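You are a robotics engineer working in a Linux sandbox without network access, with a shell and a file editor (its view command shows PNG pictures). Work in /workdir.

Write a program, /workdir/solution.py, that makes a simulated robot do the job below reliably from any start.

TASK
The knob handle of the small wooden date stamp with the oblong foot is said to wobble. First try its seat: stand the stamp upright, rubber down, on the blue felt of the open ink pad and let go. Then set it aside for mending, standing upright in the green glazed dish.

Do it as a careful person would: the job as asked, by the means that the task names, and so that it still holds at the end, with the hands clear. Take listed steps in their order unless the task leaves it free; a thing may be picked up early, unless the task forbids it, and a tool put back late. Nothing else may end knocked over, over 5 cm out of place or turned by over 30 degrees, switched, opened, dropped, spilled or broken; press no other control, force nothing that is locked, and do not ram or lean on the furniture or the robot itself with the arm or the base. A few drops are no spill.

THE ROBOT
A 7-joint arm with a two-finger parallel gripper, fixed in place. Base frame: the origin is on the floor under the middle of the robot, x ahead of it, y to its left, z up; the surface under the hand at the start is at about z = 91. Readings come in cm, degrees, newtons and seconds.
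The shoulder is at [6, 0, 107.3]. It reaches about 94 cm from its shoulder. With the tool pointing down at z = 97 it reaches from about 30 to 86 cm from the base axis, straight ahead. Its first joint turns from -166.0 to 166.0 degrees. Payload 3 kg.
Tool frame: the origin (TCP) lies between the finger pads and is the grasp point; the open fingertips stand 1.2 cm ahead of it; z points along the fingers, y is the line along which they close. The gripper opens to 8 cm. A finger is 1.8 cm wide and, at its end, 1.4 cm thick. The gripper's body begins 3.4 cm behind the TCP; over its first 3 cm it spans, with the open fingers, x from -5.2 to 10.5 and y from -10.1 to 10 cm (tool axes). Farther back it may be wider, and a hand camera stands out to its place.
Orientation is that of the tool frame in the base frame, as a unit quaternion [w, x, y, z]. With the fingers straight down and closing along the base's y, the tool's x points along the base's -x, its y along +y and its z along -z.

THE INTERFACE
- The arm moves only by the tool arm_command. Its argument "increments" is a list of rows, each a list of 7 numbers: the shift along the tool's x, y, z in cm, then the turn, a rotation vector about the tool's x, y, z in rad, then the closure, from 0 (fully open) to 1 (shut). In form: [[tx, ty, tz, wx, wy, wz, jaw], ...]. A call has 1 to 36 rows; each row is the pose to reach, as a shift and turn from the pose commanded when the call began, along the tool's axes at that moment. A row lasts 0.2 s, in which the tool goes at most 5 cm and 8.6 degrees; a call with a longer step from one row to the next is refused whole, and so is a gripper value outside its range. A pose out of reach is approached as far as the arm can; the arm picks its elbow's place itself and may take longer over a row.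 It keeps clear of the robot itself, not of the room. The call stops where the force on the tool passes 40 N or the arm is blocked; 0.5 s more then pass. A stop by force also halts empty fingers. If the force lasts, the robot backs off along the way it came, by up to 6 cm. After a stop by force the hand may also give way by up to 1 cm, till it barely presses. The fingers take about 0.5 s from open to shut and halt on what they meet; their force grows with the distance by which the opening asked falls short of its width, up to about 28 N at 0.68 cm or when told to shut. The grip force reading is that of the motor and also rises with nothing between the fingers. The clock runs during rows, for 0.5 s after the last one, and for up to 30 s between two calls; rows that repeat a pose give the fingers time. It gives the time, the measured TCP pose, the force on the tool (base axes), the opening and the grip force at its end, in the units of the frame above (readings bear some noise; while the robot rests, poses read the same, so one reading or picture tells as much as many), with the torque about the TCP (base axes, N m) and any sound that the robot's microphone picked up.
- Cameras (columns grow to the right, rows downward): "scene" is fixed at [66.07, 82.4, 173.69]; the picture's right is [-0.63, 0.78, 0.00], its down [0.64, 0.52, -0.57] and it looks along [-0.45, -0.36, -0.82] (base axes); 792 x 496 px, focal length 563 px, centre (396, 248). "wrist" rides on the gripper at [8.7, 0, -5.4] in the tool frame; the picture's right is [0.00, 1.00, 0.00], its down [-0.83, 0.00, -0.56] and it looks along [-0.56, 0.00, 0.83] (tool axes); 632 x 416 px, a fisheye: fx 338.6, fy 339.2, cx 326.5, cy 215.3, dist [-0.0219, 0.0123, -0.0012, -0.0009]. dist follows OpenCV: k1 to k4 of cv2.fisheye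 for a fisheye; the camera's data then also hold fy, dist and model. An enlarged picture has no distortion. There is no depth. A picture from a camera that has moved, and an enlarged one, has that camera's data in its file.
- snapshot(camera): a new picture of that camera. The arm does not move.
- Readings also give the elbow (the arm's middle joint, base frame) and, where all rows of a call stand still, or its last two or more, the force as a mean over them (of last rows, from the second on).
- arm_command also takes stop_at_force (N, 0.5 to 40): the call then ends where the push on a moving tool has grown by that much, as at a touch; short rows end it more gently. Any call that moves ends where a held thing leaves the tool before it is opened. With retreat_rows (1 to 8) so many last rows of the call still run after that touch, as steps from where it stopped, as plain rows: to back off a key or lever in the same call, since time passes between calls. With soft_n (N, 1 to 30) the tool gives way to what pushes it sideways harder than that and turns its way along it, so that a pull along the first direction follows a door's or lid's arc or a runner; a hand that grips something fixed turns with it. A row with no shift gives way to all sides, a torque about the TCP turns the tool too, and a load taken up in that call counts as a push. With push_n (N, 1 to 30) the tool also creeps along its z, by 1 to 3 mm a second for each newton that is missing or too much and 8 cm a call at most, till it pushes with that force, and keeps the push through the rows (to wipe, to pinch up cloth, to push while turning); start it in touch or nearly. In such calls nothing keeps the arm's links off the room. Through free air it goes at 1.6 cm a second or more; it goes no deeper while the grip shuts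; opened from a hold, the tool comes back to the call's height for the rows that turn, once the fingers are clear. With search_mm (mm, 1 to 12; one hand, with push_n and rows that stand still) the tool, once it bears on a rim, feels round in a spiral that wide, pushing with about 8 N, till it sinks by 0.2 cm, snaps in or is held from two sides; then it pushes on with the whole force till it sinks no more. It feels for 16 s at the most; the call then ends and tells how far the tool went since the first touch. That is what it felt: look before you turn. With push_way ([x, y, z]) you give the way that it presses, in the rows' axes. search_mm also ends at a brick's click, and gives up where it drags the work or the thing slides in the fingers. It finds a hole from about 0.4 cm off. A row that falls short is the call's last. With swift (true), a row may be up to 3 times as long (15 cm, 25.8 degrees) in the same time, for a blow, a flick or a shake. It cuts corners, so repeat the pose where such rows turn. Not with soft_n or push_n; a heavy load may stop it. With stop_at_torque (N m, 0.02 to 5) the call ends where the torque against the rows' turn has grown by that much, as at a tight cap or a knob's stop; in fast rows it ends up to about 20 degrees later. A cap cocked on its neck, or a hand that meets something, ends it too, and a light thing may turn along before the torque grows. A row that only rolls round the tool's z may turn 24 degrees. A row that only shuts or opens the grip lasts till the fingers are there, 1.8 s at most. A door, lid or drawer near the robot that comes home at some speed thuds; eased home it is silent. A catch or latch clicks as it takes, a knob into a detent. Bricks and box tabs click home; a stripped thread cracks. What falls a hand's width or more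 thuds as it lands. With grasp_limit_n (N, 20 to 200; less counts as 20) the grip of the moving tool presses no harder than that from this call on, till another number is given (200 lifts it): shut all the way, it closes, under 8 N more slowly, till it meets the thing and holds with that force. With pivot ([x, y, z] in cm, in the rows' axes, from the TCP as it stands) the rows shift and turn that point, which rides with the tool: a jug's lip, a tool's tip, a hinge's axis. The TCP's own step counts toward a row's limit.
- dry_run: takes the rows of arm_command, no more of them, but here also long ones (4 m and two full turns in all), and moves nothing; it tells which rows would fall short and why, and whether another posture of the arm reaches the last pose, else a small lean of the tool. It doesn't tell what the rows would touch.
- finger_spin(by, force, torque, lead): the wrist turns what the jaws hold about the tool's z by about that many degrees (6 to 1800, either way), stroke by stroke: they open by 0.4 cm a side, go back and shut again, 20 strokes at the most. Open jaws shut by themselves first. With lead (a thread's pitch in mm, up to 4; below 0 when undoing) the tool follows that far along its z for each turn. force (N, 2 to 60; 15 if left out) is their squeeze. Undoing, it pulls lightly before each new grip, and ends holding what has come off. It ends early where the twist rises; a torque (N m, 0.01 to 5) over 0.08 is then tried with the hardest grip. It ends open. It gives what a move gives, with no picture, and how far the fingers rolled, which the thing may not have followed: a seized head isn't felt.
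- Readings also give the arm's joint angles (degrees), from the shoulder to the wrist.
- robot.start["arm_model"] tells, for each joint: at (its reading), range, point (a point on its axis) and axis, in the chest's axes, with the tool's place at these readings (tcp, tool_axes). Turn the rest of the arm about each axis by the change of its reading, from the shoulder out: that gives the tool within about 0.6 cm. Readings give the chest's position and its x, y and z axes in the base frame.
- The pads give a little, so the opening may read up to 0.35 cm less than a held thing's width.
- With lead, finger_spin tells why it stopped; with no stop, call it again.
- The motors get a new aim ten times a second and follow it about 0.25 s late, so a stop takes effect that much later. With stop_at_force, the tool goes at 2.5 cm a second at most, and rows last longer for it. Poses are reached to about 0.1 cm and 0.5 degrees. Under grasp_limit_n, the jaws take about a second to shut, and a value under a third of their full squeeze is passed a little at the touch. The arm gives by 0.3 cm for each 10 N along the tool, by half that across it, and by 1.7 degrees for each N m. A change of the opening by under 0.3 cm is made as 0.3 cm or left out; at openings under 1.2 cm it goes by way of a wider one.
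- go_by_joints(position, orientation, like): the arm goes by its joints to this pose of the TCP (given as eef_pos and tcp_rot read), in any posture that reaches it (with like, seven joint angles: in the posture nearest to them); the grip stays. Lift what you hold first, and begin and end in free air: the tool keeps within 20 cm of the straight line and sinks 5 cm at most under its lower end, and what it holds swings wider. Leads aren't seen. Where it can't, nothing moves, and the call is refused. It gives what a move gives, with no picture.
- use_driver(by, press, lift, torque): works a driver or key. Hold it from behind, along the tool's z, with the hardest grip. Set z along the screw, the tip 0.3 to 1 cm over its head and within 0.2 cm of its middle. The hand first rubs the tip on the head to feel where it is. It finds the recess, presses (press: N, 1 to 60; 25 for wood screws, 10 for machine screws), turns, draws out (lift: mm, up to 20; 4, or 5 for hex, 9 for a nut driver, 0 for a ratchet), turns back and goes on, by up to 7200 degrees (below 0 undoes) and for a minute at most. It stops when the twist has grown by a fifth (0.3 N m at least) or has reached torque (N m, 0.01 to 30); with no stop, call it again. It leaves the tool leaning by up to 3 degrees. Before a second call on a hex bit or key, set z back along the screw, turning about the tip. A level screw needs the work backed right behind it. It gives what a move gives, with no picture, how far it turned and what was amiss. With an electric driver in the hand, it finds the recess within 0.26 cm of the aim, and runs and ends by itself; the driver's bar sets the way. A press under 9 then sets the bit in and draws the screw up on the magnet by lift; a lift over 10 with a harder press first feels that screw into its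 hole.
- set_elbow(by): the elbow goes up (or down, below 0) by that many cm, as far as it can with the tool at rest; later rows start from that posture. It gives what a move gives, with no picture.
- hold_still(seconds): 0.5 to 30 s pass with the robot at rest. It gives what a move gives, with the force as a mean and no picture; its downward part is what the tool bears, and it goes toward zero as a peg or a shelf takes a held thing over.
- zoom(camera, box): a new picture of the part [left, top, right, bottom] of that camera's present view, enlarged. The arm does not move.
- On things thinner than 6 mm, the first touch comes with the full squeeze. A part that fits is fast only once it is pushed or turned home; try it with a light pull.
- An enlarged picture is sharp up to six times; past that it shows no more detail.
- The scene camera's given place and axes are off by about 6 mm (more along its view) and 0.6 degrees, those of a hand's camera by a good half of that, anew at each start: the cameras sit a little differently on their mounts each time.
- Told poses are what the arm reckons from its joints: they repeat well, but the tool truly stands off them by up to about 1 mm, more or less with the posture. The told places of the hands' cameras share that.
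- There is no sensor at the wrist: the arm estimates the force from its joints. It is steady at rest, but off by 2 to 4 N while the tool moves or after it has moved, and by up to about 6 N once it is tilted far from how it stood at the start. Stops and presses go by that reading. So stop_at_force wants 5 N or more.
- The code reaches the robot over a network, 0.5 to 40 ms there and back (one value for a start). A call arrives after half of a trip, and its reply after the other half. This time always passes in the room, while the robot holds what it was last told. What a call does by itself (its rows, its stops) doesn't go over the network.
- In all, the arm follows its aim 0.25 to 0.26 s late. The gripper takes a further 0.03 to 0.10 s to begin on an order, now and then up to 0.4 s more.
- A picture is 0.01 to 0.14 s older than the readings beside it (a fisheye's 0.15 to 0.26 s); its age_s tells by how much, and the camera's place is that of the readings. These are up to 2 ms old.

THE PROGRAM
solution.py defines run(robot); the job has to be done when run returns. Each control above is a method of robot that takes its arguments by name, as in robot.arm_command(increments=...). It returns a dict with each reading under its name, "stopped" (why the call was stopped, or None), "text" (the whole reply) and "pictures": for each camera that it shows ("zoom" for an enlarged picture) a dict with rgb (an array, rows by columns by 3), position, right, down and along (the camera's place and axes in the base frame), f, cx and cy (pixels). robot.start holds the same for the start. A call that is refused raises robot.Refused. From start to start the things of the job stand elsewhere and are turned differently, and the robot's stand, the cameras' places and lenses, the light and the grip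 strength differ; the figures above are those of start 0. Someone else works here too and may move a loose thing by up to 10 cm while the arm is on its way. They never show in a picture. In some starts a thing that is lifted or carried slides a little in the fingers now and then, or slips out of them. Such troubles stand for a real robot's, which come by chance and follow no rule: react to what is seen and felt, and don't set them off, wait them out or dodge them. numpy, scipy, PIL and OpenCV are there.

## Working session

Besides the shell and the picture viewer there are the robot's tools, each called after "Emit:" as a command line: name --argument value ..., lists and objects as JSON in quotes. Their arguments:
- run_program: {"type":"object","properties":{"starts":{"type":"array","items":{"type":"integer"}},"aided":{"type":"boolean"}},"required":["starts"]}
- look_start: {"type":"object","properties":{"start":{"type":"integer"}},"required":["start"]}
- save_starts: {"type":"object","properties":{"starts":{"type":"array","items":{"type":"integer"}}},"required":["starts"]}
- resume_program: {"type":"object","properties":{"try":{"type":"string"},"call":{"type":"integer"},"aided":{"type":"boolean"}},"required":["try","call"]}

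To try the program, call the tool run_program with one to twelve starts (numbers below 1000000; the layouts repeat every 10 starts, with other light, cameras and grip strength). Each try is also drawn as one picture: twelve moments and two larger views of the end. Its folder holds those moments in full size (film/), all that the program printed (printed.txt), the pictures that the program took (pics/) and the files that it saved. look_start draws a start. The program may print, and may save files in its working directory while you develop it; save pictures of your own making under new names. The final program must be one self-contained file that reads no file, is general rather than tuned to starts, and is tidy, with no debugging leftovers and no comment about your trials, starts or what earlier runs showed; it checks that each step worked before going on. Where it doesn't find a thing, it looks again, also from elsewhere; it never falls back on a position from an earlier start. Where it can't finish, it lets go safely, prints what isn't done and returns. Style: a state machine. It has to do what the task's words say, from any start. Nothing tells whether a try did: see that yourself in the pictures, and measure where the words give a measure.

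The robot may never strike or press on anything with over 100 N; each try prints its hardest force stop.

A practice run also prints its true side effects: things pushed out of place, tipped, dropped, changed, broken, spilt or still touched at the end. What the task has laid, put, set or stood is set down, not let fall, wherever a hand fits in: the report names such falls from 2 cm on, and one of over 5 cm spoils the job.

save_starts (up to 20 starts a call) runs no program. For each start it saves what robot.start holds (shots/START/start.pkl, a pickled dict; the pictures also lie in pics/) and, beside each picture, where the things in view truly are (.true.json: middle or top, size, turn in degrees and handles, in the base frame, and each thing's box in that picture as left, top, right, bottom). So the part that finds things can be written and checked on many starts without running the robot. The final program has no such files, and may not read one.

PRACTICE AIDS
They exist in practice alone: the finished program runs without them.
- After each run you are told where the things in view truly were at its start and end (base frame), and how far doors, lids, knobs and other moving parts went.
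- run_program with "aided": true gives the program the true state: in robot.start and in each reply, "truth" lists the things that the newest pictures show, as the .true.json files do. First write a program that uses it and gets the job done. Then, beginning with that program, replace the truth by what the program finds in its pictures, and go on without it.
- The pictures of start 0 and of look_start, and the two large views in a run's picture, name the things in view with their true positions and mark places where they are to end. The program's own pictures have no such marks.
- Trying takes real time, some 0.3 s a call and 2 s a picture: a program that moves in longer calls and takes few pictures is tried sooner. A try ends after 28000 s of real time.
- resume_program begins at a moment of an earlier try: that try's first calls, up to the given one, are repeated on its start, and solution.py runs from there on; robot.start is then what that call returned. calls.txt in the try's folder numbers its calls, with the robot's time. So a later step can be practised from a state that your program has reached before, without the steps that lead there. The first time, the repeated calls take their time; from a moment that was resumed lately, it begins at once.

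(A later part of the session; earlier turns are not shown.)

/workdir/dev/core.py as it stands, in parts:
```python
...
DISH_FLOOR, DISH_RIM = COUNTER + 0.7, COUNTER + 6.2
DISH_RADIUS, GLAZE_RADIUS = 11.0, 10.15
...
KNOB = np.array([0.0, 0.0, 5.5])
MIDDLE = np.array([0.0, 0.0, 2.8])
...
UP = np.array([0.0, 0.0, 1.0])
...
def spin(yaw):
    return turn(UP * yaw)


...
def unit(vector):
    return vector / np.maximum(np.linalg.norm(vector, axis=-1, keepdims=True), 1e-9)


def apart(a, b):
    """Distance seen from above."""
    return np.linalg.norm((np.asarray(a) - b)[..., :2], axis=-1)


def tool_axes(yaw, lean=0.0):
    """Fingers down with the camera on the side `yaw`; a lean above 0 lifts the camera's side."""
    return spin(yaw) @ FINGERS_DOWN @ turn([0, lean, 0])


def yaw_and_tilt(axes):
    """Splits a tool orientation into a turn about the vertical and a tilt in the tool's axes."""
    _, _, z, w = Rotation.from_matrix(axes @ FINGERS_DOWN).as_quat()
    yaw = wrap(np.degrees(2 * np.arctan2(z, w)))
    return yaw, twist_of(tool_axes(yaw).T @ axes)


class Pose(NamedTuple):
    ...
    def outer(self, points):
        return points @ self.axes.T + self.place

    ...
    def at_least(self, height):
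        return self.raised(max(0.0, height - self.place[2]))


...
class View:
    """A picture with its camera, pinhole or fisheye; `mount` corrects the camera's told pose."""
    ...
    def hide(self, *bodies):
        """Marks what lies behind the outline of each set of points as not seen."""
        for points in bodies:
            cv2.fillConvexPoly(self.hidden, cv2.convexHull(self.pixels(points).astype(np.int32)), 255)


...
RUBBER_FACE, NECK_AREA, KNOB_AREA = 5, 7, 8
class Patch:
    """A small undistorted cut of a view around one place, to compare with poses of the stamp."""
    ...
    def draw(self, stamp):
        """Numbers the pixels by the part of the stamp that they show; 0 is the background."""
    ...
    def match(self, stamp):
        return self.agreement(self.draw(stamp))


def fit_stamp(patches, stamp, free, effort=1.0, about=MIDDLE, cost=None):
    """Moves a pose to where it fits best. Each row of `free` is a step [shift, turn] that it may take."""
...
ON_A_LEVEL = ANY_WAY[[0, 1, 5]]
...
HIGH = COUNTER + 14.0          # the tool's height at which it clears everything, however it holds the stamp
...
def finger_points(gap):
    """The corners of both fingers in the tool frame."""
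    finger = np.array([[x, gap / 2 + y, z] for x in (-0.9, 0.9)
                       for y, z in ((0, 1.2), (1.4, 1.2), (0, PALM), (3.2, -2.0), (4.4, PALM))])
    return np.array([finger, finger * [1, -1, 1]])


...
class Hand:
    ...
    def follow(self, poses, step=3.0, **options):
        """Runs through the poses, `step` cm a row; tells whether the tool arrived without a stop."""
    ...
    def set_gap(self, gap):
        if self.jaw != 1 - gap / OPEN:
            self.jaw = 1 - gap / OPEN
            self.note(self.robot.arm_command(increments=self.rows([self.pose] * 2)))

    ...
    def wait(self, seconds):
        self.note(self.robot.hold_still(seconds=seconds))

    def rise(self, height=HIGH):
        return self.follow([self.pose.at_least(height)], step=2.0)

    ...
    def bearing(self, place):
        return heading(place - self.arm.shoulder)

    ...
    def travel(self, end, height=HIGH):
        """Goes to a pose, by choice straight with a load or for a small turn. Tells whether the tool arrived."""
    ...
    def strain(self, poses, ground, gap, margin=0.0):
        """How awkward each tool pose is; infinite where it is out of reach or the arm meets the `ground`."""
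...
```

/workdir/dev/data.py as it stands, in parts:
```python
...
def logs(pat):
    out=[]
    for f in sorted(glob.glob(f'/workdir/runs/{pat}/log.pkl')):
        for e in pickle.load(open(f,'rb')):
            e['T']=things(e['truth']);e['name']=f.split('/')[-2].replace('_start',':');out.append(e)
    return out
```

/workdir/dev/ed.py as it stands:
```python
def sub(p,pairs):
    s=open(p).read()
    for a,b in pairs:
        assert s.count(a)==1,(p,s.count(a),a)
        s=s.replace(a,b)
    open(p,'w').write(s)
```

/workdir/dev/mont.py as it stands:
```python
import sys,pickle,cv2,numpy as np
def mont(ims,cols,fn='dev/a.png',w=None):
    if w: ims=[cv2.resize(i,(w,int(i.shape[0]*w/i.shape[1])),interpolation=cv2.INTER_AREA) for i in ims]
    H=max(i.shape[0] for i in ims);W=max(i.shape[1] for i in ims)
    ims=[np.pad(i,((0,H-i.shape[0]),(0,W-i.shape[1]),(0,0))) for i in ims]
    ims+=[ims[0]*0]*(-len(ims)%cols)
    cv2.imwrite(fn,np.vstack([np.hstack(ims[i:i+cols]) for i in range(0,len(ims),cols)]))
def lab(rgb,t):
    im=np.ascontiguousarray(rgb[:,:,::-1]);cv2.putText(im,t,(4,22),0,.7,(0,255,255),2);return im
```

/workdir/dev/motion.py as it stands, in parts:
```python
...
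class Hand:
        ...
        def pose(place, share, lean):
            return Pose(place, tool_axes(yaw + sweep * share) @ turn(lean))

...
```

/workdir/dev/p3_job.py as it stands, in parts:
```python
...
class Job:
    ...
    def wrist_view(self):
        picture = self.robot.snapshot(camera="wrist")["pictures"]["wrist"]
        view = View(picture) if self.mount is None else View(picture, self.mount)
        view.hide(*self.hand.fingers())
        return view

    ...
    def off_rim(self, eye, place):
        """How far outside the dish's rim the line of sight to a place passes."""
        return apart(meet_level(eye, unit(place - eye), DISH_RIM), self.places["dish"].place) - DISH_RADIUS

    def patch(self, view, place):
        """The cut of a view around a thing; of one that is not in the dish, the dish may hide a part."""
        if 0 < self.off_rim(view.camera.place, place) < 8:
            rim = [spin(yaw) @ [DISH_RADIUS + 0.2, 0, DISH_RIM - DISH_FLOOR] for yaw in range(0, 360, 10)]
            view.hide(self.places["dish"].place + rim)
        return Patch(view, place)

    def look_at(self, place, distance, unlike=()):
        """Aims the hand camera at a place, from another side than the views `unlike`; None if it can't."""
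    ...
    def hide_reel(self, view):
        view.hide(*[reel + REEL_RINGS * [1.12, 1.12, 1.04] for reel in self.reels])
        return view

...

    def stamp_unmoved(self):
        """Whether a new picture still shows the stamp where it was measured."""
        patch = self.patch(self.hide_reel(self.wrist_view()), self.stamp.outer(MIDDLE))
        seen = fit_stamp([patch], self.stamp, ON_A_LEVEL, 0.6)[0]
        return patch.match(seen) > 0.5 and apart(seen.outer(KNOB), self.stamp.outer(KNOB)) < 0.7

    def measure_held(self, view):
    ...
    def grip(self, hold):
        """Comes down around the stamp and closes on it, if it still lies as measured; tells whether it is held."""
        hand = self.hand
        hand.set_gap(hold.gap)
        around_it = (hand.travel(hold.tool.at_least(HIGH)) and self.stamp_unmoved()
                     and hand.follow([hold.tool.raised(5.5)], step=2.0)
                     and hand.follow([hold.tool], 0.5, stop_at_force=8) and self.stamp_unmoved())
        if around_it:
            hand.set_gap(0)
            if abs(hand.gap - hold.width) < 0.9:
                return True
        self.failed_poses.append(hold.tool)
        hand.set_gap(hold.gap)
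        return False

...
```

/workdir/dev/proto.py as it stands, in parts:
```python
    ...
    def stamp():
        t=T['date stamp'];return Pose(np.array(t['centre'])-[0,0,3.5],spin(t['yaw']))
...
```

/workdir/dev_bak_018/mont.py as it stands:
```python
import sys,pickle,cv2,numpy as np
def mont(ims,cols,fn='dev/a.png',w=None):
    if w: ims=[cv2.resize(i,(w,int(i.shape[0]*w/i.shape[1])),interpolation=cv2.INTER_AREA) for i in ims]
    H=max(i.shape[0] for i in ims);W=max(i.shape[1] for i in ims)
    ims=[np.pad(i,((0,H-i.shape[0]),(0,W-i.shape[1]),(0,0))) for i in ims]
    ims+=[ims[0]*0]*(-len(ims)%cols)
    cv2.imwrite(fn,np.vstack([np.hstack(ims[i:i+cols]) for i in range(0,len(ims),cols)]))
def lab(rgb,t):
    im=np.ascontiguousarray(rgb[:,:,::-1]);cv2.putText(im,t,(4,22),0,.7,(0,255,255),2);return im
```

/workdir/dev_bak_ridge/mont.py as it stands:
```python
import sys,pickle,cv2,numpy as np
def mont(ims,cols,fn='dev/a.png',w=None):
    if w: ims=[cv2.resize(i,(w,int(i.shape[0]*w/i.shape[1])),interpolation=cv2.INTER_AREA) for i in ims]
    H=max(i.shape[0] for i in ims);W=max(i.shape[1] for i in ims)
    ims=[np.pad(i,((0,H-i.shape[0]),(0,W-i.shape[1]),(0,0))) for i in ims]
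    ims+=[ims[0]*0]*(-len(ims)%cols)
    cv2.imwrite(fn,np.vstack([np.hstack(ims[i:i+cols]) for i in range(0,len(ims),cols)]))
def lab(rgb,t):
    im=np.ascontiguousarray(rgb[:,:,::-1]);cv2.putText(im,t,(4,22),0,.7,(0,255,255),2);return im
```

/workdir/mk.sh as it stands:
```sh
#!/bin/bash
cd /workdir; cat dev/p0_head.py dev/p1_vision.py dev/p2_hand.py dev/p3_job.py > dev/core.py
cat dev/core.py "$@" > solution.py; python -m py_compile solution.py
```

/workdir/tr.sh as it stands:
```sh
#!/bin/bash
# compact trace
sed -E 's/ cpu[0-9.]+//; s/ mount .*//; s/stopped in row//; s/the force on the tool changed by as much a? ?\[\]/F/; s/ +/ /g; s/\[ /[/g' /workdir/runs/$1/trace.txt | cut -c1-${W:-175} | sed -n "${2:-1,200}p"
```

```bash
cd /workdir && cat > dev/t_unm.py <<'E'
from off import *
from mont import *
ims=[]
for e in logs('03[01]*'):
    if e['tag']=='pick' and e['cam']=='wrist' and e['stamp'] is not None:
        st=Pose(*e['stamp']);hp=Pose(*e['pose'])
        if hp.place[2]>100 : continue
        v=View(e['pic'],Pose(*e['mount'])) if e['mount'] else View(e['pic']);v.hide(*hp.outer(finger_points(e['gap'])))
        p=Patch(v,st.outer(MIDDLE));seen=fit_stamp([p],st,ON_A_LEVEL,0.6)[0]
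        m=p.match(seen);d=apart(seen.outer(KNOB),st.outer(KNOB))
        if m<0.6 or d>0.5:
            print(e['name'],f"tilt{st.tilt:.0f} lean{yaw_and_tilt(hp.axes)[1][1]:.0f} m0 {p.match(st):.2f} m{m:.2f} d{d:.2f}",(seen.outer(KNOB)-st.outer(KNOB))@hp.axes, 'FAIL' if m<.5 or d>.7 else '')
            if m<.5 or d>.7:
                w=np.dstack([np.clip(p.wood*255,0,255)]*3).astype(np.uint8);w[~p.usable]=(0,0,120)
                for q,c in ((st,(0,255,0)),(seen,(255,0,0))):
                    cv2.drawContours(w,cv2.findContours((p.draw(q)>0).astype(np.uint8),0,1)[0],-1,c,1)
                ims+=[e['pic']['rgb'],cv2.resize(w,(632,416))]
mont(ims,4,w=400)
E
python dev/t_unm.py
```

```text
030:49 tilt90 lean-24 m0 0.69 m0.86 d0.62 [-0.57 -0.05  0.25] 
030:49 tilt91 lean-15 m0 0.63 m0.84 d0.62 [-0.59  0.08  0.16] 
030:49 tilt91 lean-24 m0 0.59 m0.82 d1.11 [-1.01  0.12  0.45] FAIL
030:49 tilt91 lean-15 m0 0.58 m0.84 d0.57 [-0.53  0.16  0.14] 
031:71 tilt92 lean-15 m0 0.00 m0.00 d0.00 [0. 0. 0.] FAIL
031:71 tilt88 lean-24 m0 0.76 m0.85 d0.63 [-0.57 -0.01  0.25] 
031:73 tilt93 lean-24 m0 0.00 m0.00 d0.00 [0. 0. 0.] FAIL
031:75 tilt86 lean0 m0 0.44 m0.49 d0.15 [ 0.07 -0.13  0.  ] FAIL
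031:80 tilt88 lean-24 m0 0.16 m0.26 d2.89 [ 1.83 -2.09 -0.82] FAIL
031:80 tilt88 lean15 m0 0.18 m0.36 d1.58 [-1.49  0.38 -0.39] FAIL
031:80 tilt88 lean15 m0 0.46 m0.58 d0.55 [-0.52  0.08 -0.14] 
```

View /workdir/dev/a.png

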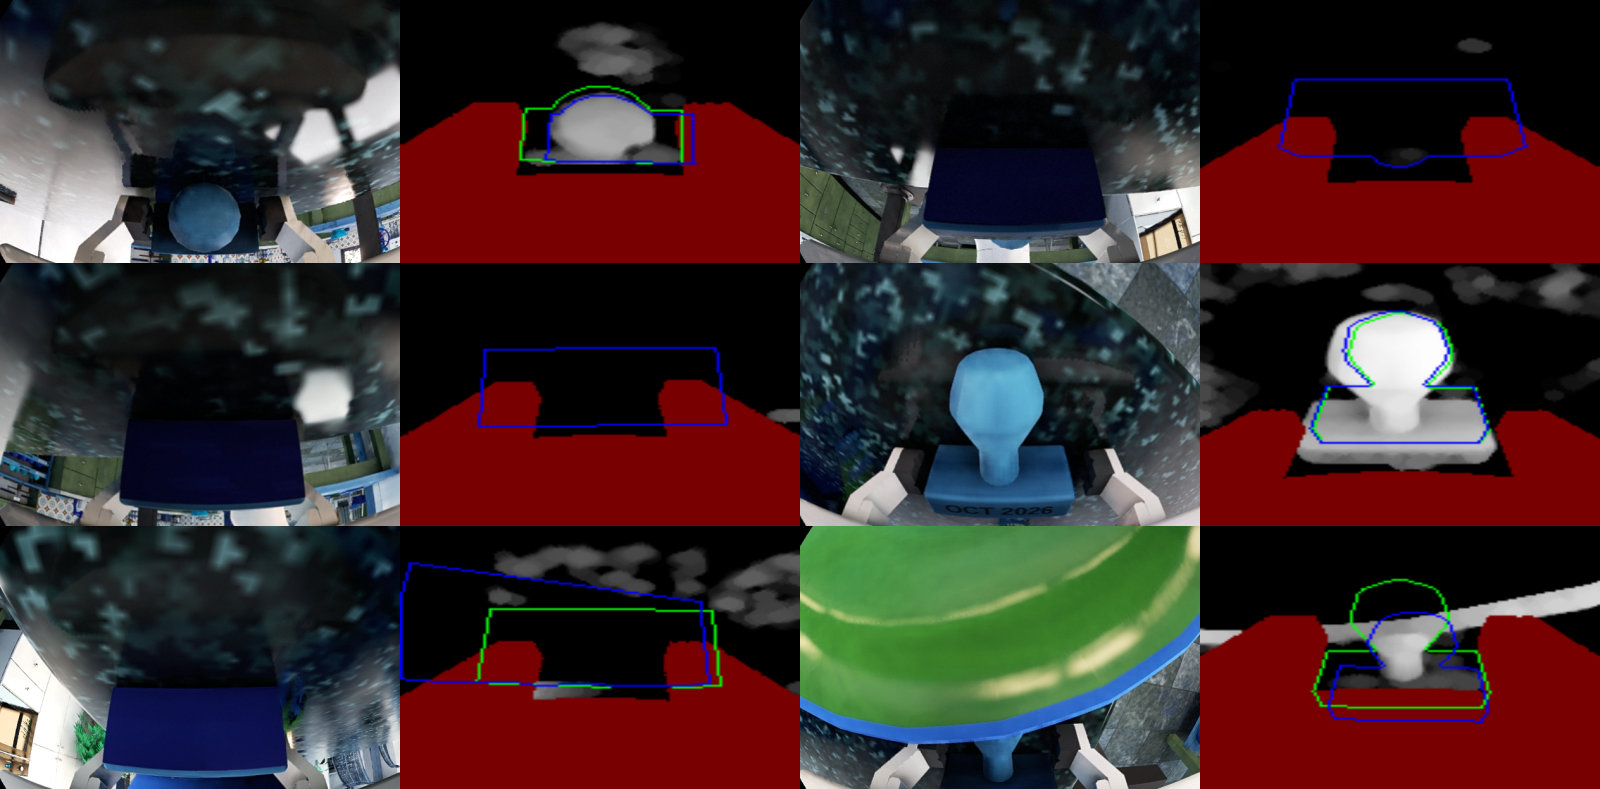

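```bash
cd /workdir && python - <<'E'
import sys;sys.path.insert(0,'dev')
from ed import sub
sub('dev/p3_job.py',[
('''        if 0 < self.off_rim(view.camera.place, place) < 8:
            rim = [spin(yaw) @ [DISH_RADIUS + 0.2, 0, DISH_RIM - DISH_FLOOR] for yaw in range(0, 360, 10)]
            view.hide(self.places["dish"].place + rim)
''','''        dish, off_rim = self.places["dish"].place, self.off_rim(view.camera.place, place)
        if off_rim < 8 and (off_rim > 0 or apart(place, dish) > DISH_RADIUS):
            view.hide(dish + [spin(yaw) @ [DISH_RADIUS + 0.2, 0, DISH_RIM - DISH_FLOOR] for yaw in range(0, 360, 10)])
'''),
('''    def stamp_unmoved(self):
        """Whether a new picture still shows the stamp where it was measured."""
        patch = self.patch(self.hide_reel(self.wrist_view()), self.stamp.outer(MIDDLE))
        seen = fit_stamp([patch], self.stamp, ON_A_LEVEL, 0.6)[0]
        return patch.match(seen) > 0.5 and apart(seen.outer(KNOB), self.stamp.outer(KNOB)) < 0.7
''','''    def stamp_moved(self):
        """Whether a new picture shows that the stamp has left the place where it was measured."""
        patch = self.patch(self.hide_reel(self.wrist_view()), self.stamp.outer(MIDDLE))
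        labels = patch.draw(self.stamp)
        if np.count_nonzero(labels[patch.usable & (labels != RUBBER_FACE)]) < 0.35 * np.count_nonzero(labels):
            return False
        seen = fit_stamp([patch], self.stamp, ON_A_LEVEL, 0.6)[0]
        shift = (seen.outer(KNOB) - self.stamp.outer(KNOB)) @ patch.camera.axes
        return patch.match(seen) < 0.5 or np.linalg.norm(shift * [1, 1, 0.4]) > 0.6
'''),
('''hand.travel(hold.tool.at_least(HIGH)) and self.stamp_unmoved()''','''hand.travel(hold.tool.at_least(HIGH)) and not self.stamp_moved()'''),
('''stop_at_force=8) and self.stamp_unmoved())''','''stop_at_force=8) and not self.stamp_moved())'''),
])
E
cat > dev/x_rim.py <<'E'

def _pre(J,P):
    """dev: knock the stamp over and push it against the dish, using the truth for the setup only"""
    h=J.hand; rng=np.random.default_rng(int(abs(P.start['pictures']['wrist']['cx'])*1000)%100000)
    P.state='pre'; P.snapshot(camera='scene')
    t=P.T.get('date stamp'); dish=np.array(P.T['quince bowlT']['top'])
    if not t: return
    st=Pose(np.array(t['centre'])-[0,0,3.5],spin(t['yaw']))
    J.places['dish']=Pose(dish,np.eye(3))
    h.set_gap(0)
    d=spin(t['yaw']+rng.choice([90,-90,90,-90,0,180])+rng.uniform(-15,15))[:,0]
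    A=tool_axes(h.bearing(st.place)+180+90)
    if rng.random()<0.85:
        a=Pose(st.outer(UP*7.0)-d*4.5,A); h.travel(a.at_least(HIGH)); h.follow([a],1.0); h.follow([Pose(a.place+d*9,A)],0.6); h.rise(112); h.wait(2)
    for _ in range(4):
        h.set_gap(8); J.look_at(np.array(P.T['date stamp']['centre']),26); P.snapshot(camera='scene')
        c=np.array(P.T['date stamp']['centre']); P.p('PRE',c,apart(c,dish))
        if apart(c,dish)<13: break
        u=unit((c-dish)*[1,1,0]); e=np.array([*(dish+u*max(13.2,apart(c,dish)-10))[:2],92.7]); b=np.array([*(c+u*6.5)[:2],92.7])
        C=[tool_axes(y,l) for y in range(0,360,15) for l in (0,20,35,45,55)]
        cost=h.strain([Pose(e,A) for A in C],J.ground,1.5)+h.strain([Pose(b,A) for A in C],J.ground,1.5)+[30*abs(A[:,1]@u) for A in C]
        if cost.min()==np.inf: P.p('PRE no push'); break
        A=C[cost.argmin()]; h.set_gap(1.2)
        h.travel(Pose(b,A).at_least(HIGH)); h.follow([Pose(b,A)],1.0,stop_at_force=10); h.follow([Pose(e,A)],0.5,stop_at_force=6); h.follow([Pose(h.pose.place+u*2,A)]); h.rise()
    h.set_gap(8); J.places['dish']=None
    h.travel(Pose(np.array(P.start['eef_pos']),tool_axes(180)))
    P.snapshot(camera='scene'); P.p('PRE',P.T.get('date stamp'))
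E
./mk.sh dev/dbg.py dev/x_rim.py
```

```text
(no output)
```

Emit:
run_program --starts '[90,91,93,94,95,96,98,99]' --aided true

```text
start 90: the program ran to its end; ended at 336 s after 229 calls; force stops 0; side effects: none; picture: runs/032_start90/film.png
truly, at the start (base frame, cm): date stamp middle [33.7, 47.2, 94.5], turned -117.0 degrees; ink pad top [2.0, 72.4, 92.4], turned -171.0 degrees; quince bowl top [57.4, 41.7, 91.7], turned -31.0 degrees; wick reel middle [25.0, 66.7, 92.5], turned 0.0 degrees; ink pad middle [2.6, 68.8, 91.8], turned -171.0 degrees
truly, at the end (base frame, cm): date stamp middle [60.0, 40.3, 95.2], turned 129.0 degrees; ink pad top [1.9, 72.4, 92.4], turned -171.0 degrees; quince bowl top [60.4, 40.6, 91.7], turned -22.0 degrees; green glazed dish middle [60.4, 40.6, 94.1], turned -22.0 degrees
Done: the stamp stood free on the felt and now stands in the dish.

start 91: the program ran to its end; ended at 344 s after 240 calls; force stops 0; side effects: none; picture: runs/032_start91/film.png
truly, at the start (base frame, cm): date stamp middle [34.2, 32.8, 94.5], turned 141.0 degrees; ink pad top [0.2, 69.4, 92.4], turned 3.0 degrees; quince bowl top [56.2, 35.7, 91.7], turned 66.0 degrees; green glazed dish middle [56.2, 35.7, 94.1], turned 66.0 degrees
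truly, at the end (base frame, cm): date stamp middle [55.6, 35.5, 95.2], turned -51.0 degrees; ink pad top [0.2, 69.4, 92.4], turned 3.0 degrees; quince bowl top [56.4, 35.8, 91.7], turned 66.0 degrees; green glazed dish middle [56.4, 35.8, 94.1], turned 66.0 degrees; wick reel middle [49.0, 64.1, 92.5], turned -45.0 degrees
The stamp slipped out of the fingers; looking for it.
Done: the stamp stood free on the felt and now stands in the dish.

start 93: the program ran to its end; ended at 273 s after 193 calls; force stops 0; side effects: none; picture: runs/032_start93/film.png
truly, at the start (base frame, cm): date stamp middle [37.7, 29.5, 94.5], turned 120.0 degrees; ink pad top [15.9, 54.1, 92.4], turned -101.0 degrees; quince bowl top [67.5, 38.6, 91.7], turned 108.0 degrees; ink pad middle [19.5, 53.5, 91.8], turned -101.0 degrees
truly, at the end (base frame, cm): date stamp middle [71.4, 39.4, 95.2], turned 30.0 degrees; quince bowl top [71.6, 39.8, 91.7], turned 108.0 degrees; green glazed dish middle [71.6, 39.8, 94.1], turned 108.0 degrees; wick reel middle [51.9, 66.1, 92.5], turned -45.0 degrees
Done: the stamp stood free on the felt and now stands in the dish.

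start 94: the program ran to its end; ended at 411 s after 279 calls; force stops 0; side effects: none; picture: runs/032_start94/film.png
truly, at the start (base frame, cm): date stamp middle [45.8, 42.0, 94.5], turned 96.0 degrees; ink pad top [34.2, 69.8, 92.4], turned -125.0 degrees; quince bowl top [58.0, 19.9, 91.7], turned 150.0 degrees; green glazed dish middle [58.0, 19.9, 94.1], turned 150.0 degrees
truly, at the end (base frame, cm): date stamp middle [57.6, 15.5, 95.2], turned -176.0 degrees; ink pad top [34.2, 69.8, 92.4], turned -125.0 degrees; quince bowl top [57.7, 15.7, 91.7], turned 175.0 degrees; green glazed dish middle [57.7, 15.7, 94.1], turned 175.0 degrees
The stamp slipped out of the fingers; looking for it.
Done: the stamp stood free on the felt and now stands in the dish.

start 95: the program ran to its end; ended at 303 s after 212 calls; force stops 0; side effects: none; picture: runs/032_start95/film.png
truly, at the start (base frame, cm): date stamp middle [51.6, 8.7, 94.5], turned 116.0 degrees; ink pad top [46.0, 48.8, 92.4], turned 1.0 degrees; quince bowl top [66.2, -13.0, 91.7], turned 122.0 degrees; green glazed dish middle [66.2, -13.0, 94.1], turned 122.0 degrees; wick reel middle [62.4, 15.0, 92.5], turned -90.0 degrees
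truly, at the end (base frame, cm): date stamp middle [65.8, -13.4, 95.2], turned 122.0 degrees; ink pad top [46.0, 48.8, 92.4], turned 1.0 degrees; quince bowl top [66.4, -13.1, 91.7], turned 120.0 degrees; green glazed dish middle [66.4, -13.1, 94.1], turned 120.0 degrees; wick reel middle [62.4, 15.0, 92.5], turned -90.0 degrees
Done: the stamp stood free on the felt and now stands in the dish.

start 96: the program ran to its end; ended at 389 s after 270 calls; force stops 0; side effects: none; picture: runs/032_start96/film.png
truly, at the start (base frame, cm): date stamp middle [40.6, 43.6, 94.5], turned -157.0 degrees; ink pad top [21.9, 74.6, 92.4], turned -15.0 degrees; quince bowl top [70.8, 41.9, 91.7], turned -82.0 degrees
truly, at the end (base frame, cm): date stamp middle [70.5, 41.8, 95.2], turned -15.0 degrees; ink pad top [21.9, 74.6, 92.4], turned -15.0 degrees; quince bowl top [70.9, 41.9, 91.7], turned -81.0 degrees; green glazed dish middle [70.9, 41.9, 94.1], turned -81.0 degrees; wick reel middle [52.5, 53.6, 92.5], turned -45.0 degrees
Done: the stamp stood free on the felt and now stands in the dish.

start 98: the program ran to its end; ended at 799 s after 619 calls; force stops 0; side effects: none; picture: runs/032_start98/film.png
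truly, at the start (base frame, cm): date stamp middle [15.0, 63.6, 94.5], turned -29.0 degrees; ink pad top [12.4, 89.4, 92.4], turned 173.0 degrees; quince bowl top [38.5, 46.5, 91.7], turned 66.0 degrees
truly, at the end (base frame, cm): date stamp middle [38.3, 46.4, 95.2], turned -121.0 degrees; ink pad top [12.5, 89.4, 92.4], turned 173.0 degrees; quince bowl top [38.5, 46.5, 91.7], turned 66.0 degrees; green glazed dish middle [38.5, 46.5, 94.1], turned 66.0 degrees; wick reel middle [33.8, 79.3, 92.5], turned -45.0 degrees
The stamp slipped out of the fingers; looking for it.
The stamp slipped out of the fingers; looking for it.
The stamp slipped out of the fingers; looking for it.
The stamp slipped out of the fingers; looking for it.
Done: the stamp stood free on the felt and now stands in the dish.

start 99: the program ran to its end; ended at 428 s after 298 calls; force stops 0; side effects: none; picture: runs/032_start99/film.png
truly, at the start (base frame, cm): date stamp middle [18.7, 39.1, 94.5], turned -153.0 degrees; ink pad top [16.0, 83.0, 92.4], turned 91.0 degrees; quince bowl top [55.6, 41.0, 91.7], turned -25.0 degrees; green glazed dish middle [55.6, 41.0, 94.1], turned -25.0 degrees; wick reel middle [31.9, 60.3, 92.5], turned -45.0 degrees
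truly, at the end (base frame, cm): date stamp middle [55.1, 40.3, 95.2], turned 39.0 degrees; ink pad top [16.0, 83.0, 92.4], turned 91.0 degrees; quince bowl top [55.6, 41.0, 91.7], turned -25.0 degrees; green glazed dish middle [55.6, 41.0, 94.1], turned -25.0 degrees; wick reel middle [31.9, 60.3, 92.5], turned -45.0 degrees
The stamp slipped out of the fingers; looking for it.
Done: the stamp stood free on the felt and now stands in the dish.
```

```bash
cd /workdir && cat > dev/t_dishmove.py <<'E'
from off import *
import sys
for s in sys.argv[2:]:
    last=None;print('==',s,end=' ')
    for i,e in enumerate(logs(f'{sys.argv[1]}_start{s}')):
        t=e['T'].get('quince bowlT')
        if t:
            p=np.array(t['top'])
            if last is None or apart(p,last)>0.25: print(f"pic{i}:{e['tag']}",p[:2],end=' | ');last=p
    print()
E
python dev/t_dishmove.py 032 90 91 93 94 95 96 98 99; for s in 90 91 93 94 95 96 99; do echo == $s; W=130 ./tr.sh 032_start$s 1,300 | grep -E "^(PRE \[|pick|slipped|pull|inspect->SURVEY)" | sed -E 's/ q\[.*//; s/ dyaw[-0-9]+//' ; done
```

```text
== 90 pic0:pre [57.4 41.7] | pic3:pre [60.4 40.6] | 
== 91 pic0:pre [56.2 35.7] | 
== 93 pic0:pre [67.5 38.6] | pic5:pre [71.6 39.8] | 
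== 94 pic0:pre [58.  19.9] | pic5:pre [58.1 16.8] | pic18:inspect [57.7 15.7] | 
== 95 pic0:pre [ 66.2 -13. ] | 
== 96 pic0:pre [70.8 41.9] | 
== 98 pic0:pre [38.5 46.5] | 
== 99 pic0:pre [55.6 41. ] | 
== 90
PRE [39. 44.5 92.5] 18.611824198610943
PRE [48.8 41.3 92.7] 8.609297300012356
pick->PULL_OUT c57 t82 pic15 counter err[-0.09 0.03 -0.03] tilt95/99 true[48.8, 41.3, 92.7] gap7.99 z109.6 lean15
pull_out->INSPECT c70 t102 pic17 counter err[6.81 -1.57 0.17] tilt95/91 true[41.9, 42.9, 92.5] gap7.99 z94.6 lean12
pick->CARRY c91 t141 pic23 counter err[-0. 0.06 0.03] tilt88/91 true[41.8, 42.9, 105.0] gap1.56 z105.0 lean-0
pick->INSPECT c120 t199 pic30 counter err[4.44 -6.15 -0.06] tilt88/91 true[37.3, 49.0, 92.5] gap5.47 z92.4 lean-0
pick->CARRY c146 t236 pic37 counter err[-0.34 0.19 0.05] tilt88/91 true[37.5, 48.7, 104.3] gap1.53 z105.0 lean-15
pick->CARRY c176 t274 pic45 felt err[-0.15 -0.07 0.2 ] tilt0/0 true[32.0, 52.4, 99.3] felt0.2 gap2.14 z99.8 lean0
pick->CARRY c207 t309 pic54 dish err[-0.12 -0.02 -0.14] tilt0/2 true[2.2, 72.4, 102.6] dish0.4 gap1.9 z102.8 lean-0
== 91
PRE [30.2 28.1 92.3] 27.088004725339225
PRE [42.8 31.7 92.5] 13.984276885130678
PRE [45.1 34.2 92.5] 11.200892821556684
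pick->PULL_OUT c62 t94 pic15 counter err[-0. -0.16 -0.23] tilt90/90 true[45.1, 34.2, 92.5] gap8.0 z109.7 lean15
pull_out->INSPECT c76 t114 pic17 counter err[6.9 0.14 -0.23] tilt90/91 true[38.2, 33.9, 92.5] gap4.56 z93.9 lean12
pick->INSPECT c95 t151 pic23 counter err[7.52 -0.19 -0.01] tilt90/91 true[30.7, 33.9, 92.5] gap7.95 z94.2 lean12
inspect->SURVEY c103 t159 pic25 counter err[7.52 -0.19 -0.01] tilt90/91 true[30.7, 33.9, 92.5] gap7.95 z112.9 lean0
pick->CARRY c124 t192 pic32 counter err[0.16 -0.16 -0.02] tilt91/91 true[30.5, 33.8, 104.7] gap2.14 z105.0 lean-24
slipped->INSPECT c128 t197 pic33 counter err[-0.97 12.27 12.27] tilt24/91 true[33.9, 34.5, 92.5] gap0.0 z105.1 lean43
inspect->SURVEY c136 t206 pic35 counter err[-0.97 12.27 12.27] tilt24/91 true[33.9, 34.5, 92.5] gap7.95 z112.8 lean0
pick->CARRY c157 t240 pic42 counter err[0.08 -0.09 -0.09] tilt90/91 true[33.9, 34.5, 104.7] gap2.38 z105.0 lean38
pick->CARRY c188 t282 pic50 felt err[-0.13 -0.16 0.15] tilt0/0 true[34.2, 48.9, 99.4] felt0.2 gap2.11 z100.0 lean-0
pick->CARRY c218 t318 pic59 dish err[-0.05 -0.08 0.03] tilt0/0 true[0.7, 69.3, 102.6] dish0.5 gap1.97 z103.0 lean0
== 93
PRE [32.4 26.4 92.4] 37.159790096285526
PRE [46.9 31.5 92.5] 21.789217516927955
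PRE [59.2 35. 92.5] 9.047098982546835
pick->PULL_OUT c73 t119 pic17 counter err[-0.14 -0.13 0.01] tilt91/91 true[59.2, 35.0, 92.5] gap7.97 z109.4 lean0
pull_out->INSPECT c87 t144 pic19 counter err[6.66 -1.63 0.01] tilt91/91 true[52.4, 36.5, 92.5] gap4.57 z93.3 lean43
pick->CARRY c109 t175 pic25 counter err[0.31 0.05 -0.01] tilt87/91 true[51.9, 36.3, 104.7] gap1.73 z105.0 lean-24
pick->CARRY c139 t211 pic33 felt err[-0.03 -0.09 0.08] tilt0/1 true[45.3, 42.6, 99.5] felt0.1 gap1.94 z99.9 lean-0
pick->CARRY c169 t245 pic42 dish err[-0.02 -0.05 -0.13] tilt0/1 true[15.8, 53.5, 102.6] dish0.4 gap1.94 z102.9 lean0
== 94
PRE [39.8 41.3 92.5] 28.092703679069412
PRE [48.5 36.4 92.5] 19.03943276465977
PRE [53.1 26.2 92.5] 7.981227975693966
pick->PULL_OUT c67 t101 pic16 counter err[-0.3 -0.12 -0.07] tilt89/91 true[53.1, 26.2, 92.5] gap7.98 z109.4 lean-0
pull_out->INSPECT c81 t123 pic18 counter err[4.6 -5.82 -0.07] tilt89/91 true[48.2, 31.9, 92.5] gap4.62 z94.2 lean12
pick->CARRY c102 t165 pic24 counter err[-0.25 -0.13 0.1 ] tilt88/91 true[48.1, 31.9, 103.4] gap5.92 z105.1 lean12
pick->CARRY c136 t214 pic33 counter err[-9.93 7.05 -0.28] tilt91/89 true[58.6, 32.6, 92.6] gap0.0 z102.5 lean43
slipped->INSPECT c137 t217 pic33 counter err[-9.76 7.04 9.65] tilt91/91 true[58.4, 32.6, 92.5] gap0.0 z102.5 lean43
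pick->CARRY c162 t258 pic40 counter err[-0.08 0.11 -0.2 ] tilt90/91 true[58.3, 32.4, 104.4] gap6.02 z105.0 lean24
pick->CARRY c195 t310 pic49 counter err[-0.26 0.16 0.2 ] tilt87/88 true[49.2, 39.5, 104.5] gap1.62 z105.0 lean-15
pick->CARRY c225 t348 pic57 felt err[-0.18 -0.09 0.27] tilt0/0 true[46.9, 41.5, 99.3] felt0.3 gap2.18 z99.9 lean0
pick->CARRY c258 t387 pic66 dish err[-0.13 -0.04 0.01] tilt0/1 true[34.5, 70.2, 102.5] dish0.2 gap2.08 z102.9 lean-0
== 95
PRE [46.3 6.1 92.5] 27.582965757873104
PRE [55.6 -3. 92.5] 14.572576985557497
PRE [59.3 -4.1 92.5] 11.261438629233837
pick->PULL_OUT c61 t96 pic15 counter err[-0.01 0.09 -0.16] tilt89/90 true[59.3, -4.1, 92.5] gap8.0 z109.4 lean-0
pull_out->INSPECT c75 t118 pic17 counter err[3.49 -6.01 -0.16] tilt89/91 true[55.8, 2.0, 92.5] gap4.56 z93.9 lean12
pick->CARRY c96 t158 pic23 counter err[0.05 0.05 -0.1 ] tilt90/91 true[55.7, 2.0, 103.5] gap5.96 z105.0 lean0
pick->CARRY c129 t208 pic32 counter err[-0.23 0.18 -0.03] tilt87/91 true[53.6, 27.2, 104.5] gap1.72 z104.9 lean-24
pick->CARRY c159 t244 pic40 felt err[0.13 0.01 -0.02] tilt0/2 true[51.1, 31.7, 99.5] felt0.3 gap2.04 z99.8 lean-0
pick->CARRY c190 t276 pic49 dish err[0.04 0.09 -0.31] tilt0/1 true[47.5, 48.6, 102.8] dish0.2 gap1.86 z103.0 lean-0
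== 96
PRE [43.5 37.9 92.5] 27.59148419349709
PRE [56.3 38.5 92.5] 14.893287078412207
PRE [59.6 41.2 92.5] 11.221853679316974
pick->PULL_OUT c64 t100 pic15 counter err[-0.12 -0.25 -0.14] tilt89/90 true[59.6, 41.2, 92.5] gap7.98 z109.4 lean-0
pull_out->INSPECT c78 t118 pic17 counter err[6.58 -1.75 -0.14] tilt89/91 true[52.9, 42.7, 92.5] gap4.6 z93.8 lean12
pick->CARRY c99 t154 pic23 counter err[0.09 -0.16 -0.1 ] tilt90/91 true[52.8, 42.6, 103.4] gap5.93 z105.0 lean24
pick->INSPECT c130 t198 pic32 counter err[7.35 -6.04 -0.09] tilt87/91 true[32.1, 68.5, 92.5] gap5.5 z92.5 lean-24
inspect->SURVEY c139 t209 pic34 counter err[7.35 -6.04 -0.09] tilt87/91 true[32.1, 68.5, 92.5] gap8.0 z113.0 lean-0
pick->INSPECT c159 t243 pic40 counter err[0. -0.2 -0.03] tilt88/91 true[32.1, 68.5, 92.5] gap5.5 z95.0 lean-15
pick->CARRY c184 t285 pic46 counter err[-0.68 0.23 0.06] tilt87/91 true[32.8, 68.0, 104.3] gap1.54 z104.9 lean-15
pick->CARRY c214 t322 pic54 felt err[-0.01 -0.15 0.1 ] tilt0/1 true[41.9, 58.0, 99.4] felt0.1 gap2.16 z100.0 lean0
pick->CARRY c247 t361 pic63 dish err[-0.02 -0.05 -0.18] tilt0/1 true[22.5, 74.4, 102.6] dish0.3 gap1.82 z102.7 lean-0
== 99
PRE [21.8 33.7 92.5] 34.57932908545219
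PRE [23.9 34.1 92.5] 32.44225639501667
PRE [25.7 34.4 92.5] 30.61976485866605
PRE [37. 33.8 92.5] 19.944924166313594
pick->PULL_OUT c86 t141 pic17 counter err[-0.04 0.1 -0.08] tilt88/90 true[44.5, 38.7, 92.5] gap7.96 z109.4 lean0
pull_out->INSPECT c100 t163 pic19 counter err[6.66 -1.7 -0.08] tilt88/91 true[37.8, 40.5, 92.5] gap4.56 z93.9 lean12
pick->CARRY c121 t200 pic25 counter err[-0.01 0.01 -0.07] tilt91/91 true[37.7, 40.5, 104.3] gap6.02 z105.0 lean24
pick->CARRY c155 t247 pic34 counter err[-0.08 0.16 0.02] tilt88/92 true[25.1, 67.9, 104.8] gap2.29 z105.0 lean43
pick->CARRY c185 t288 pic42 felt err[0.01 0.11 0.11] tilt0/2 true[26.6, 68.3, 99.4] felt0.1 gap2.12 z99.8 lean20
pick->CARRY c217 t327 pic50 dish err[0.08 0.13 0. ] tilt0/1 true[16.1, 83.3, 102.6] dish0.5 gap1.99 z102.9 lean20
slipped->INSPECT c222 t332 pic52 dish err[-5.1 1.32 9.88] tilt4/91 true[34.2, 68.1, 92.5] dish0.5 gap0.0 z102.7 lean20
pick->CARRY c247 t369 pic58 counter err[-0.33 0.04 0.01] tilt89/91 true[34.7, 68.2, 104.5] gap1.72 z104.8 lean-24
pick->CARRY c277 t406 pic66 dish err[0.08 0.08 0.22] tilt0/1 true[24.6, 68.4, 102.3] dish0.5 gap2.16 z102.9 lean0
```

```bash
cd /workdir && W=150 ./tr.sh 032_start98 1,400 | grep -vE "^( fit| stop: [0-9]+: F|carry->CARRY|carry->SET|carry->SLIP)" | sed -E 's/ q\[.*//; s/ dyaw[-0-9]+//' | head -70
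```

```text
PRE [17.9 68.8 92.5] 30.35868903625451
PRE [27.4 58. 92.5] 15.983116091676242
PRE [29.3 52.8 92.5] 11.150336317797771
PRE {'name': 'date stamp', 'centre': [29.3, 52.8, 92.5], 'size': [6.0, 3.0, 7.0], 'yaw': -61.0, 'tilt': 91, 'foot_top_z': [90.9, 94.0], 'handles': [[3
survey->INSPECT c53 t93 pic11 None felt0.1 dish0.2 gap8.0 z115.5 lean30
inspect->INSPECT c57 t97 pic12 None gap8.0 z106.8 lean30
inspect->INSPECT c61 t102 pic13 None gap8.0 z107.6 lean-0
inspect->SURVEY c65 t108 pic14 None gap8.0 z107.0 lean30
survey->INSPECT c66 t108 pic15 None felt0.1 dish0.2 gap8.0 z107.0 lean30
inspect->SURVEY c70 t111 pic16 None gap8.0 z105.2 lean45
survey->INSPECT c71 t111 pic17 None felt0.1 dish0.2 gap8.0 z105.2 lean45
inspect->INSPECT c75 t115 pic18 None gap8.0 z106.9 lean30
inspect->SURVEY c79 t118 pic19 None gap8.0 z105.2 lean45
survey->SURVEY c84 t124 pic21 None felt0.1 dish0.5 gap8.0 z118.8 lean0
survey->INSPECT c85 t124 pic22 None felt0.1 dish0.5 gap8.0 z118.8 lean0
inspect->SURVEY c89 t128 pic23 None gap8.0 z107.6 lean-0
survey->INSPECT c90 t128 pic24 None felt0.1 dish0.5 gap8.0 z107.6 lean-0
inspect->INSPECT c95 t134 pic25 None gap8.0 z106.9 lean30
 dry: would fall short: row 4, 5, 6 (row 4: the arm would meet the robot's body; short by 0.5 cm and 1.0 degrees; no clear posture reaches the las
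 REFUSED go_by_joints it found no way there; nothing moved
 dry: would fall short: row 1, 2, 3, 4, 5 (row 1: the arm would meet the robot's body; short by 23.5 cm and 30.0 degrees; another posture of the a
 dry: would fall short: row 1, 2, 3, 4, 5 (row 1: the arm would meet the robot's body; short by 22.8 cm and 30.0 degrees; another posture of the a
 dry: would fall short: row 1, 2, 3, 4, 5 (row 1: the arm would meet the robot's body; short by 24.7 cm and 30.0 degrees; another posture of the a
 dry: would fall short: row 1, 2, 3, 4, 5 (row 1: the arm would meet the robot's body; short by 23.5 cm and 30.0 degrees; another posture of the a
 dry: would fall short: row 1, 2, 3, 4, 5 (row 1: the arm would meet the robot's body; short by 22.8 cm and 30.0 degrees; another posture of the a
 dry: would fall short: row 1, 2, 3, 4, 5 (row 1: the arm would meet the robot's body; short by 24.7 cm and 30.0 degrees; another posture of the a
 dry: would fall short: row 1, 2, 3, 4, 5 (row 1: the arm would meet the robot's body; short by 23.5 cm and 30.0 degrees; another posture of the a
 dry: would fall short: row 1, 2, 3, 4, 5 (row 1: the arm would meet the robot's body; short by 22.8 cm and 30.0 degrees; another posture of the a
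 dry: would fall short: row 1, 2, 3, 4, 5 (row 1: the arm would meet the robot's body; short by 24.7 cm and 30.0 degrees; another posture of the a
 dry: would fall short: row 1, 2, 3, 4, 5 (row 1: the arm would meet the robot's body; short by 26.5 cm and 36.0 degrees; another posture of the a
 dry: would fall short: row 1, 2, 3, 4, 5 (row 1: the arm would meet the robot's body; short by 25.9 cm and 36.0 degrees; another posture of the a
 dry: would fall short: row 1, 2, 3, 4, 5 (row 1: the arm would meet the robot's body; short by 27.6 cm and 36.0 degrees; another posture of the a
 dry: would fall short: row 1, 2, 3, 4, 5 (row 1: the arm would meet the robot's body; short by 26.5 cm and 36.0 degrees; another posture of the a
 dry: would fall short: row 1, 2, 3, 4, 5 (row 1: the arm would meet the robot's body; short by 25.9 cm and 36.0 degrees; another posture of the a
 dry: would fall short: row 1, 2, 3, 4, 5 (row 1: the arm would meet the robot's body; short by 27.6 cm and 36.0 degrees; another posture of the a
 dry: would fall short: row 1, 2, 3, 4, 5 (row 1: the arm would meet the robot's body; short by 26.5 cm and 36.0 degrees; another posture of the a
 dry: would fall short: row 1, 2, 3, 4, 5 (row 1: the arm would meet the robot's body; short by 25.9 cm and 36.0 degrees; another posture of the a
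 dry: would fall short: row 1, 2, 3, 4, 5 (row 1: the arm would meet the robot's body; short by 27.6 cm and 36.0 degrees; another posture of the a
 REFUSED go_by_joints it found no way there; nothing moved
 dry: would fall short: row 4, 5, 6 (row 4: the arm would meet the robot's body; short by 1.6 cm and 4.0 degrees; no clear posture reaches the las
 dry: would fall short: row 1, 2, 3, 4, 5 (row 1: the arm would meet the robot's body; short by 23.5 cm and 30.0 degrees; another posture of the a
 dry: would fall short: row 1, 2, 3, 4, 5 (row 1: the arm would meet the robot's body; short by 22.8 cm and 30.0 degrees; another posture of the a
 dry: would fall short: row 1, 2, 3, 4, 5 (row 1: the arm would meet the robot's body; short by 24.7 cm and 30.0 degrees; another posture of the a
 dry: would fall short: row 1, 2, 3, 4, 5 (row 1: the arm would meet the robot's body; short by 23.5 cm and 30.0 degrees; another posture of the a
 dry: would fall short: row 1, 2, 3, 4, 5 (row 1: the arm would meet the robot's body; short by 22.8 cm and 30.0 degrees; another posture of the a
 dry: would fall short: row 1, 2, 3, 4, 5 (row 1: the arm would meet the robot's body; short by 24.7 cm and 30.0 degrees; another posture of the a
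 dry: would fall short: row 1, 2, 3, 4, 5 (row 1: the arm would meet the robot's body; short by 23.5 cm and 30.0 degrees; another posture of the a
 dry: would fall short: row 1, 2, 3, 4, 5 (row 1: the arm would meet the robot's body; short by 22.8 cm and 30.0 degrees; another posture of the a
 dry: would fall short: row 1, 2, 3, 4, 5 (row 1: the arm would meet the robot's body; short by 24.7 cm and 30.0 degrees; another posture of the a
 dry: would fall short: row 1, 2, 3, 4, 5 (row 1: the arm would meet the robot's body; short by 26.5 cm and 36.0 degrees; another posture of the a
 dry: would fall short: row 1, 2, 3, 4, 5 (row 1: the arm would meet the robot's body; short by 25.9 cm and 36.0 degrees; another posture of the a
 dry: would fall short: row 1, 2, 3, 4, 5 (row 1: the arm would meet the robot's body; short by 27.6 cm and 36.0 degrees; another posture of the a
 dry: would fall short: row 1, 2, 3, 4, 5 (row 1: the arm would meet the robot's body; short by 26.5 cm and 36.0 degrees; another posture of the a
 dry: would fall short: row 1, 2, 3, 4, 5 (row 1: the arm would meet the robot's body; short by 25.9 cm and 36.0 degrees; another posture of the a
 dry: would fall short: row 1, 2, 3, 4, 5 (row 1: the arm would meet the robot's body; short by 27.6 cm and 36.0 degrees; another posture of the a
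 dry: would fall short: row 1, 2, 3, 4, 5 (row 1: the arm would meet the robot's body; short by 26.5 cm and 36.0 degrees; another posture of the a
 dry: would fall short: row 1, 2, 3, 4, 5 (row 1: the arm would meet the robot's body; short by 25.9 cm and 36.0 degrees; another posture of the a
 dry: would fall short: row 1, 2, 3, 4, 5 (row 1: the arm would meet the robot's body; short by 27.6 cm and 36.0 degrees; another posture of the a
 REFUSED go_by_joints it found no way there; nothing moved
 dry: would fall short: row 5, 6, 7 (row 5: the arm would meet the robot's body; short by 3.6 cm and 12.0 degrees; no clear posture reaches the la
 dry: would fall short: row 1, 2, 3, 4, 5 (row 1: the arm would meet the robot's body; short by 23.5 cm and 30.0 degrees; another posture of the a
 dry: would fall short: row 1, 2, 3, 4, 5 (row 1: the arm would meet the robot's body; short by 22.8 cm and 30.0 degrees; another posture of the a
 dry: would fall short: row 1, 2, 3, 4, 5 (row 1: the arm would meet the robot's body; short by 24.7 cm and 30.0 degrees; another posture of the a
 dry: would fall short: row 1, 2, 3, 4, 5 (row 1: the arm would meet the robot's body; short by 23.5 cm and 30.0 degrees; another posture of the a
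 dry: would fall short: row 1, 2, 3, 4, 5 (row 1: the arm would meet the robot's body; short by 22.8 cm and 30.0 degrees; another posture of the a
 dry: would fall short: row 1, 2, 3, 4, 5 (row 1: the arm would meet the robot's body; short by 24.7 cm and 30.0 degrees; another posture of the a
 dry: would fall short: row 1, 2, 3, 4, 5 (row 1: the arm would meet the robot's body; short by 23.5 cm and 30.0 degrees; another posture of the a
 dry: would fall short: row 1, 2, 3, 4, 5 (row 1: the arm would meet the robot's body; short by 22.8 cm and 30.0 degrees; another posture of the a
 dry: would fall short: row 1, 2, 3, 4, 5 (row 1: the arm would meet the robot's body; short by 24.7 cm and 30.0 degrees; another posture of the a
 dry: would fall short: row 1, 2, 3, 4, 5 (row 1: the arm would meet the robot's body; short by 26.5 cm and 36.0 degrees; another posture of the a
```

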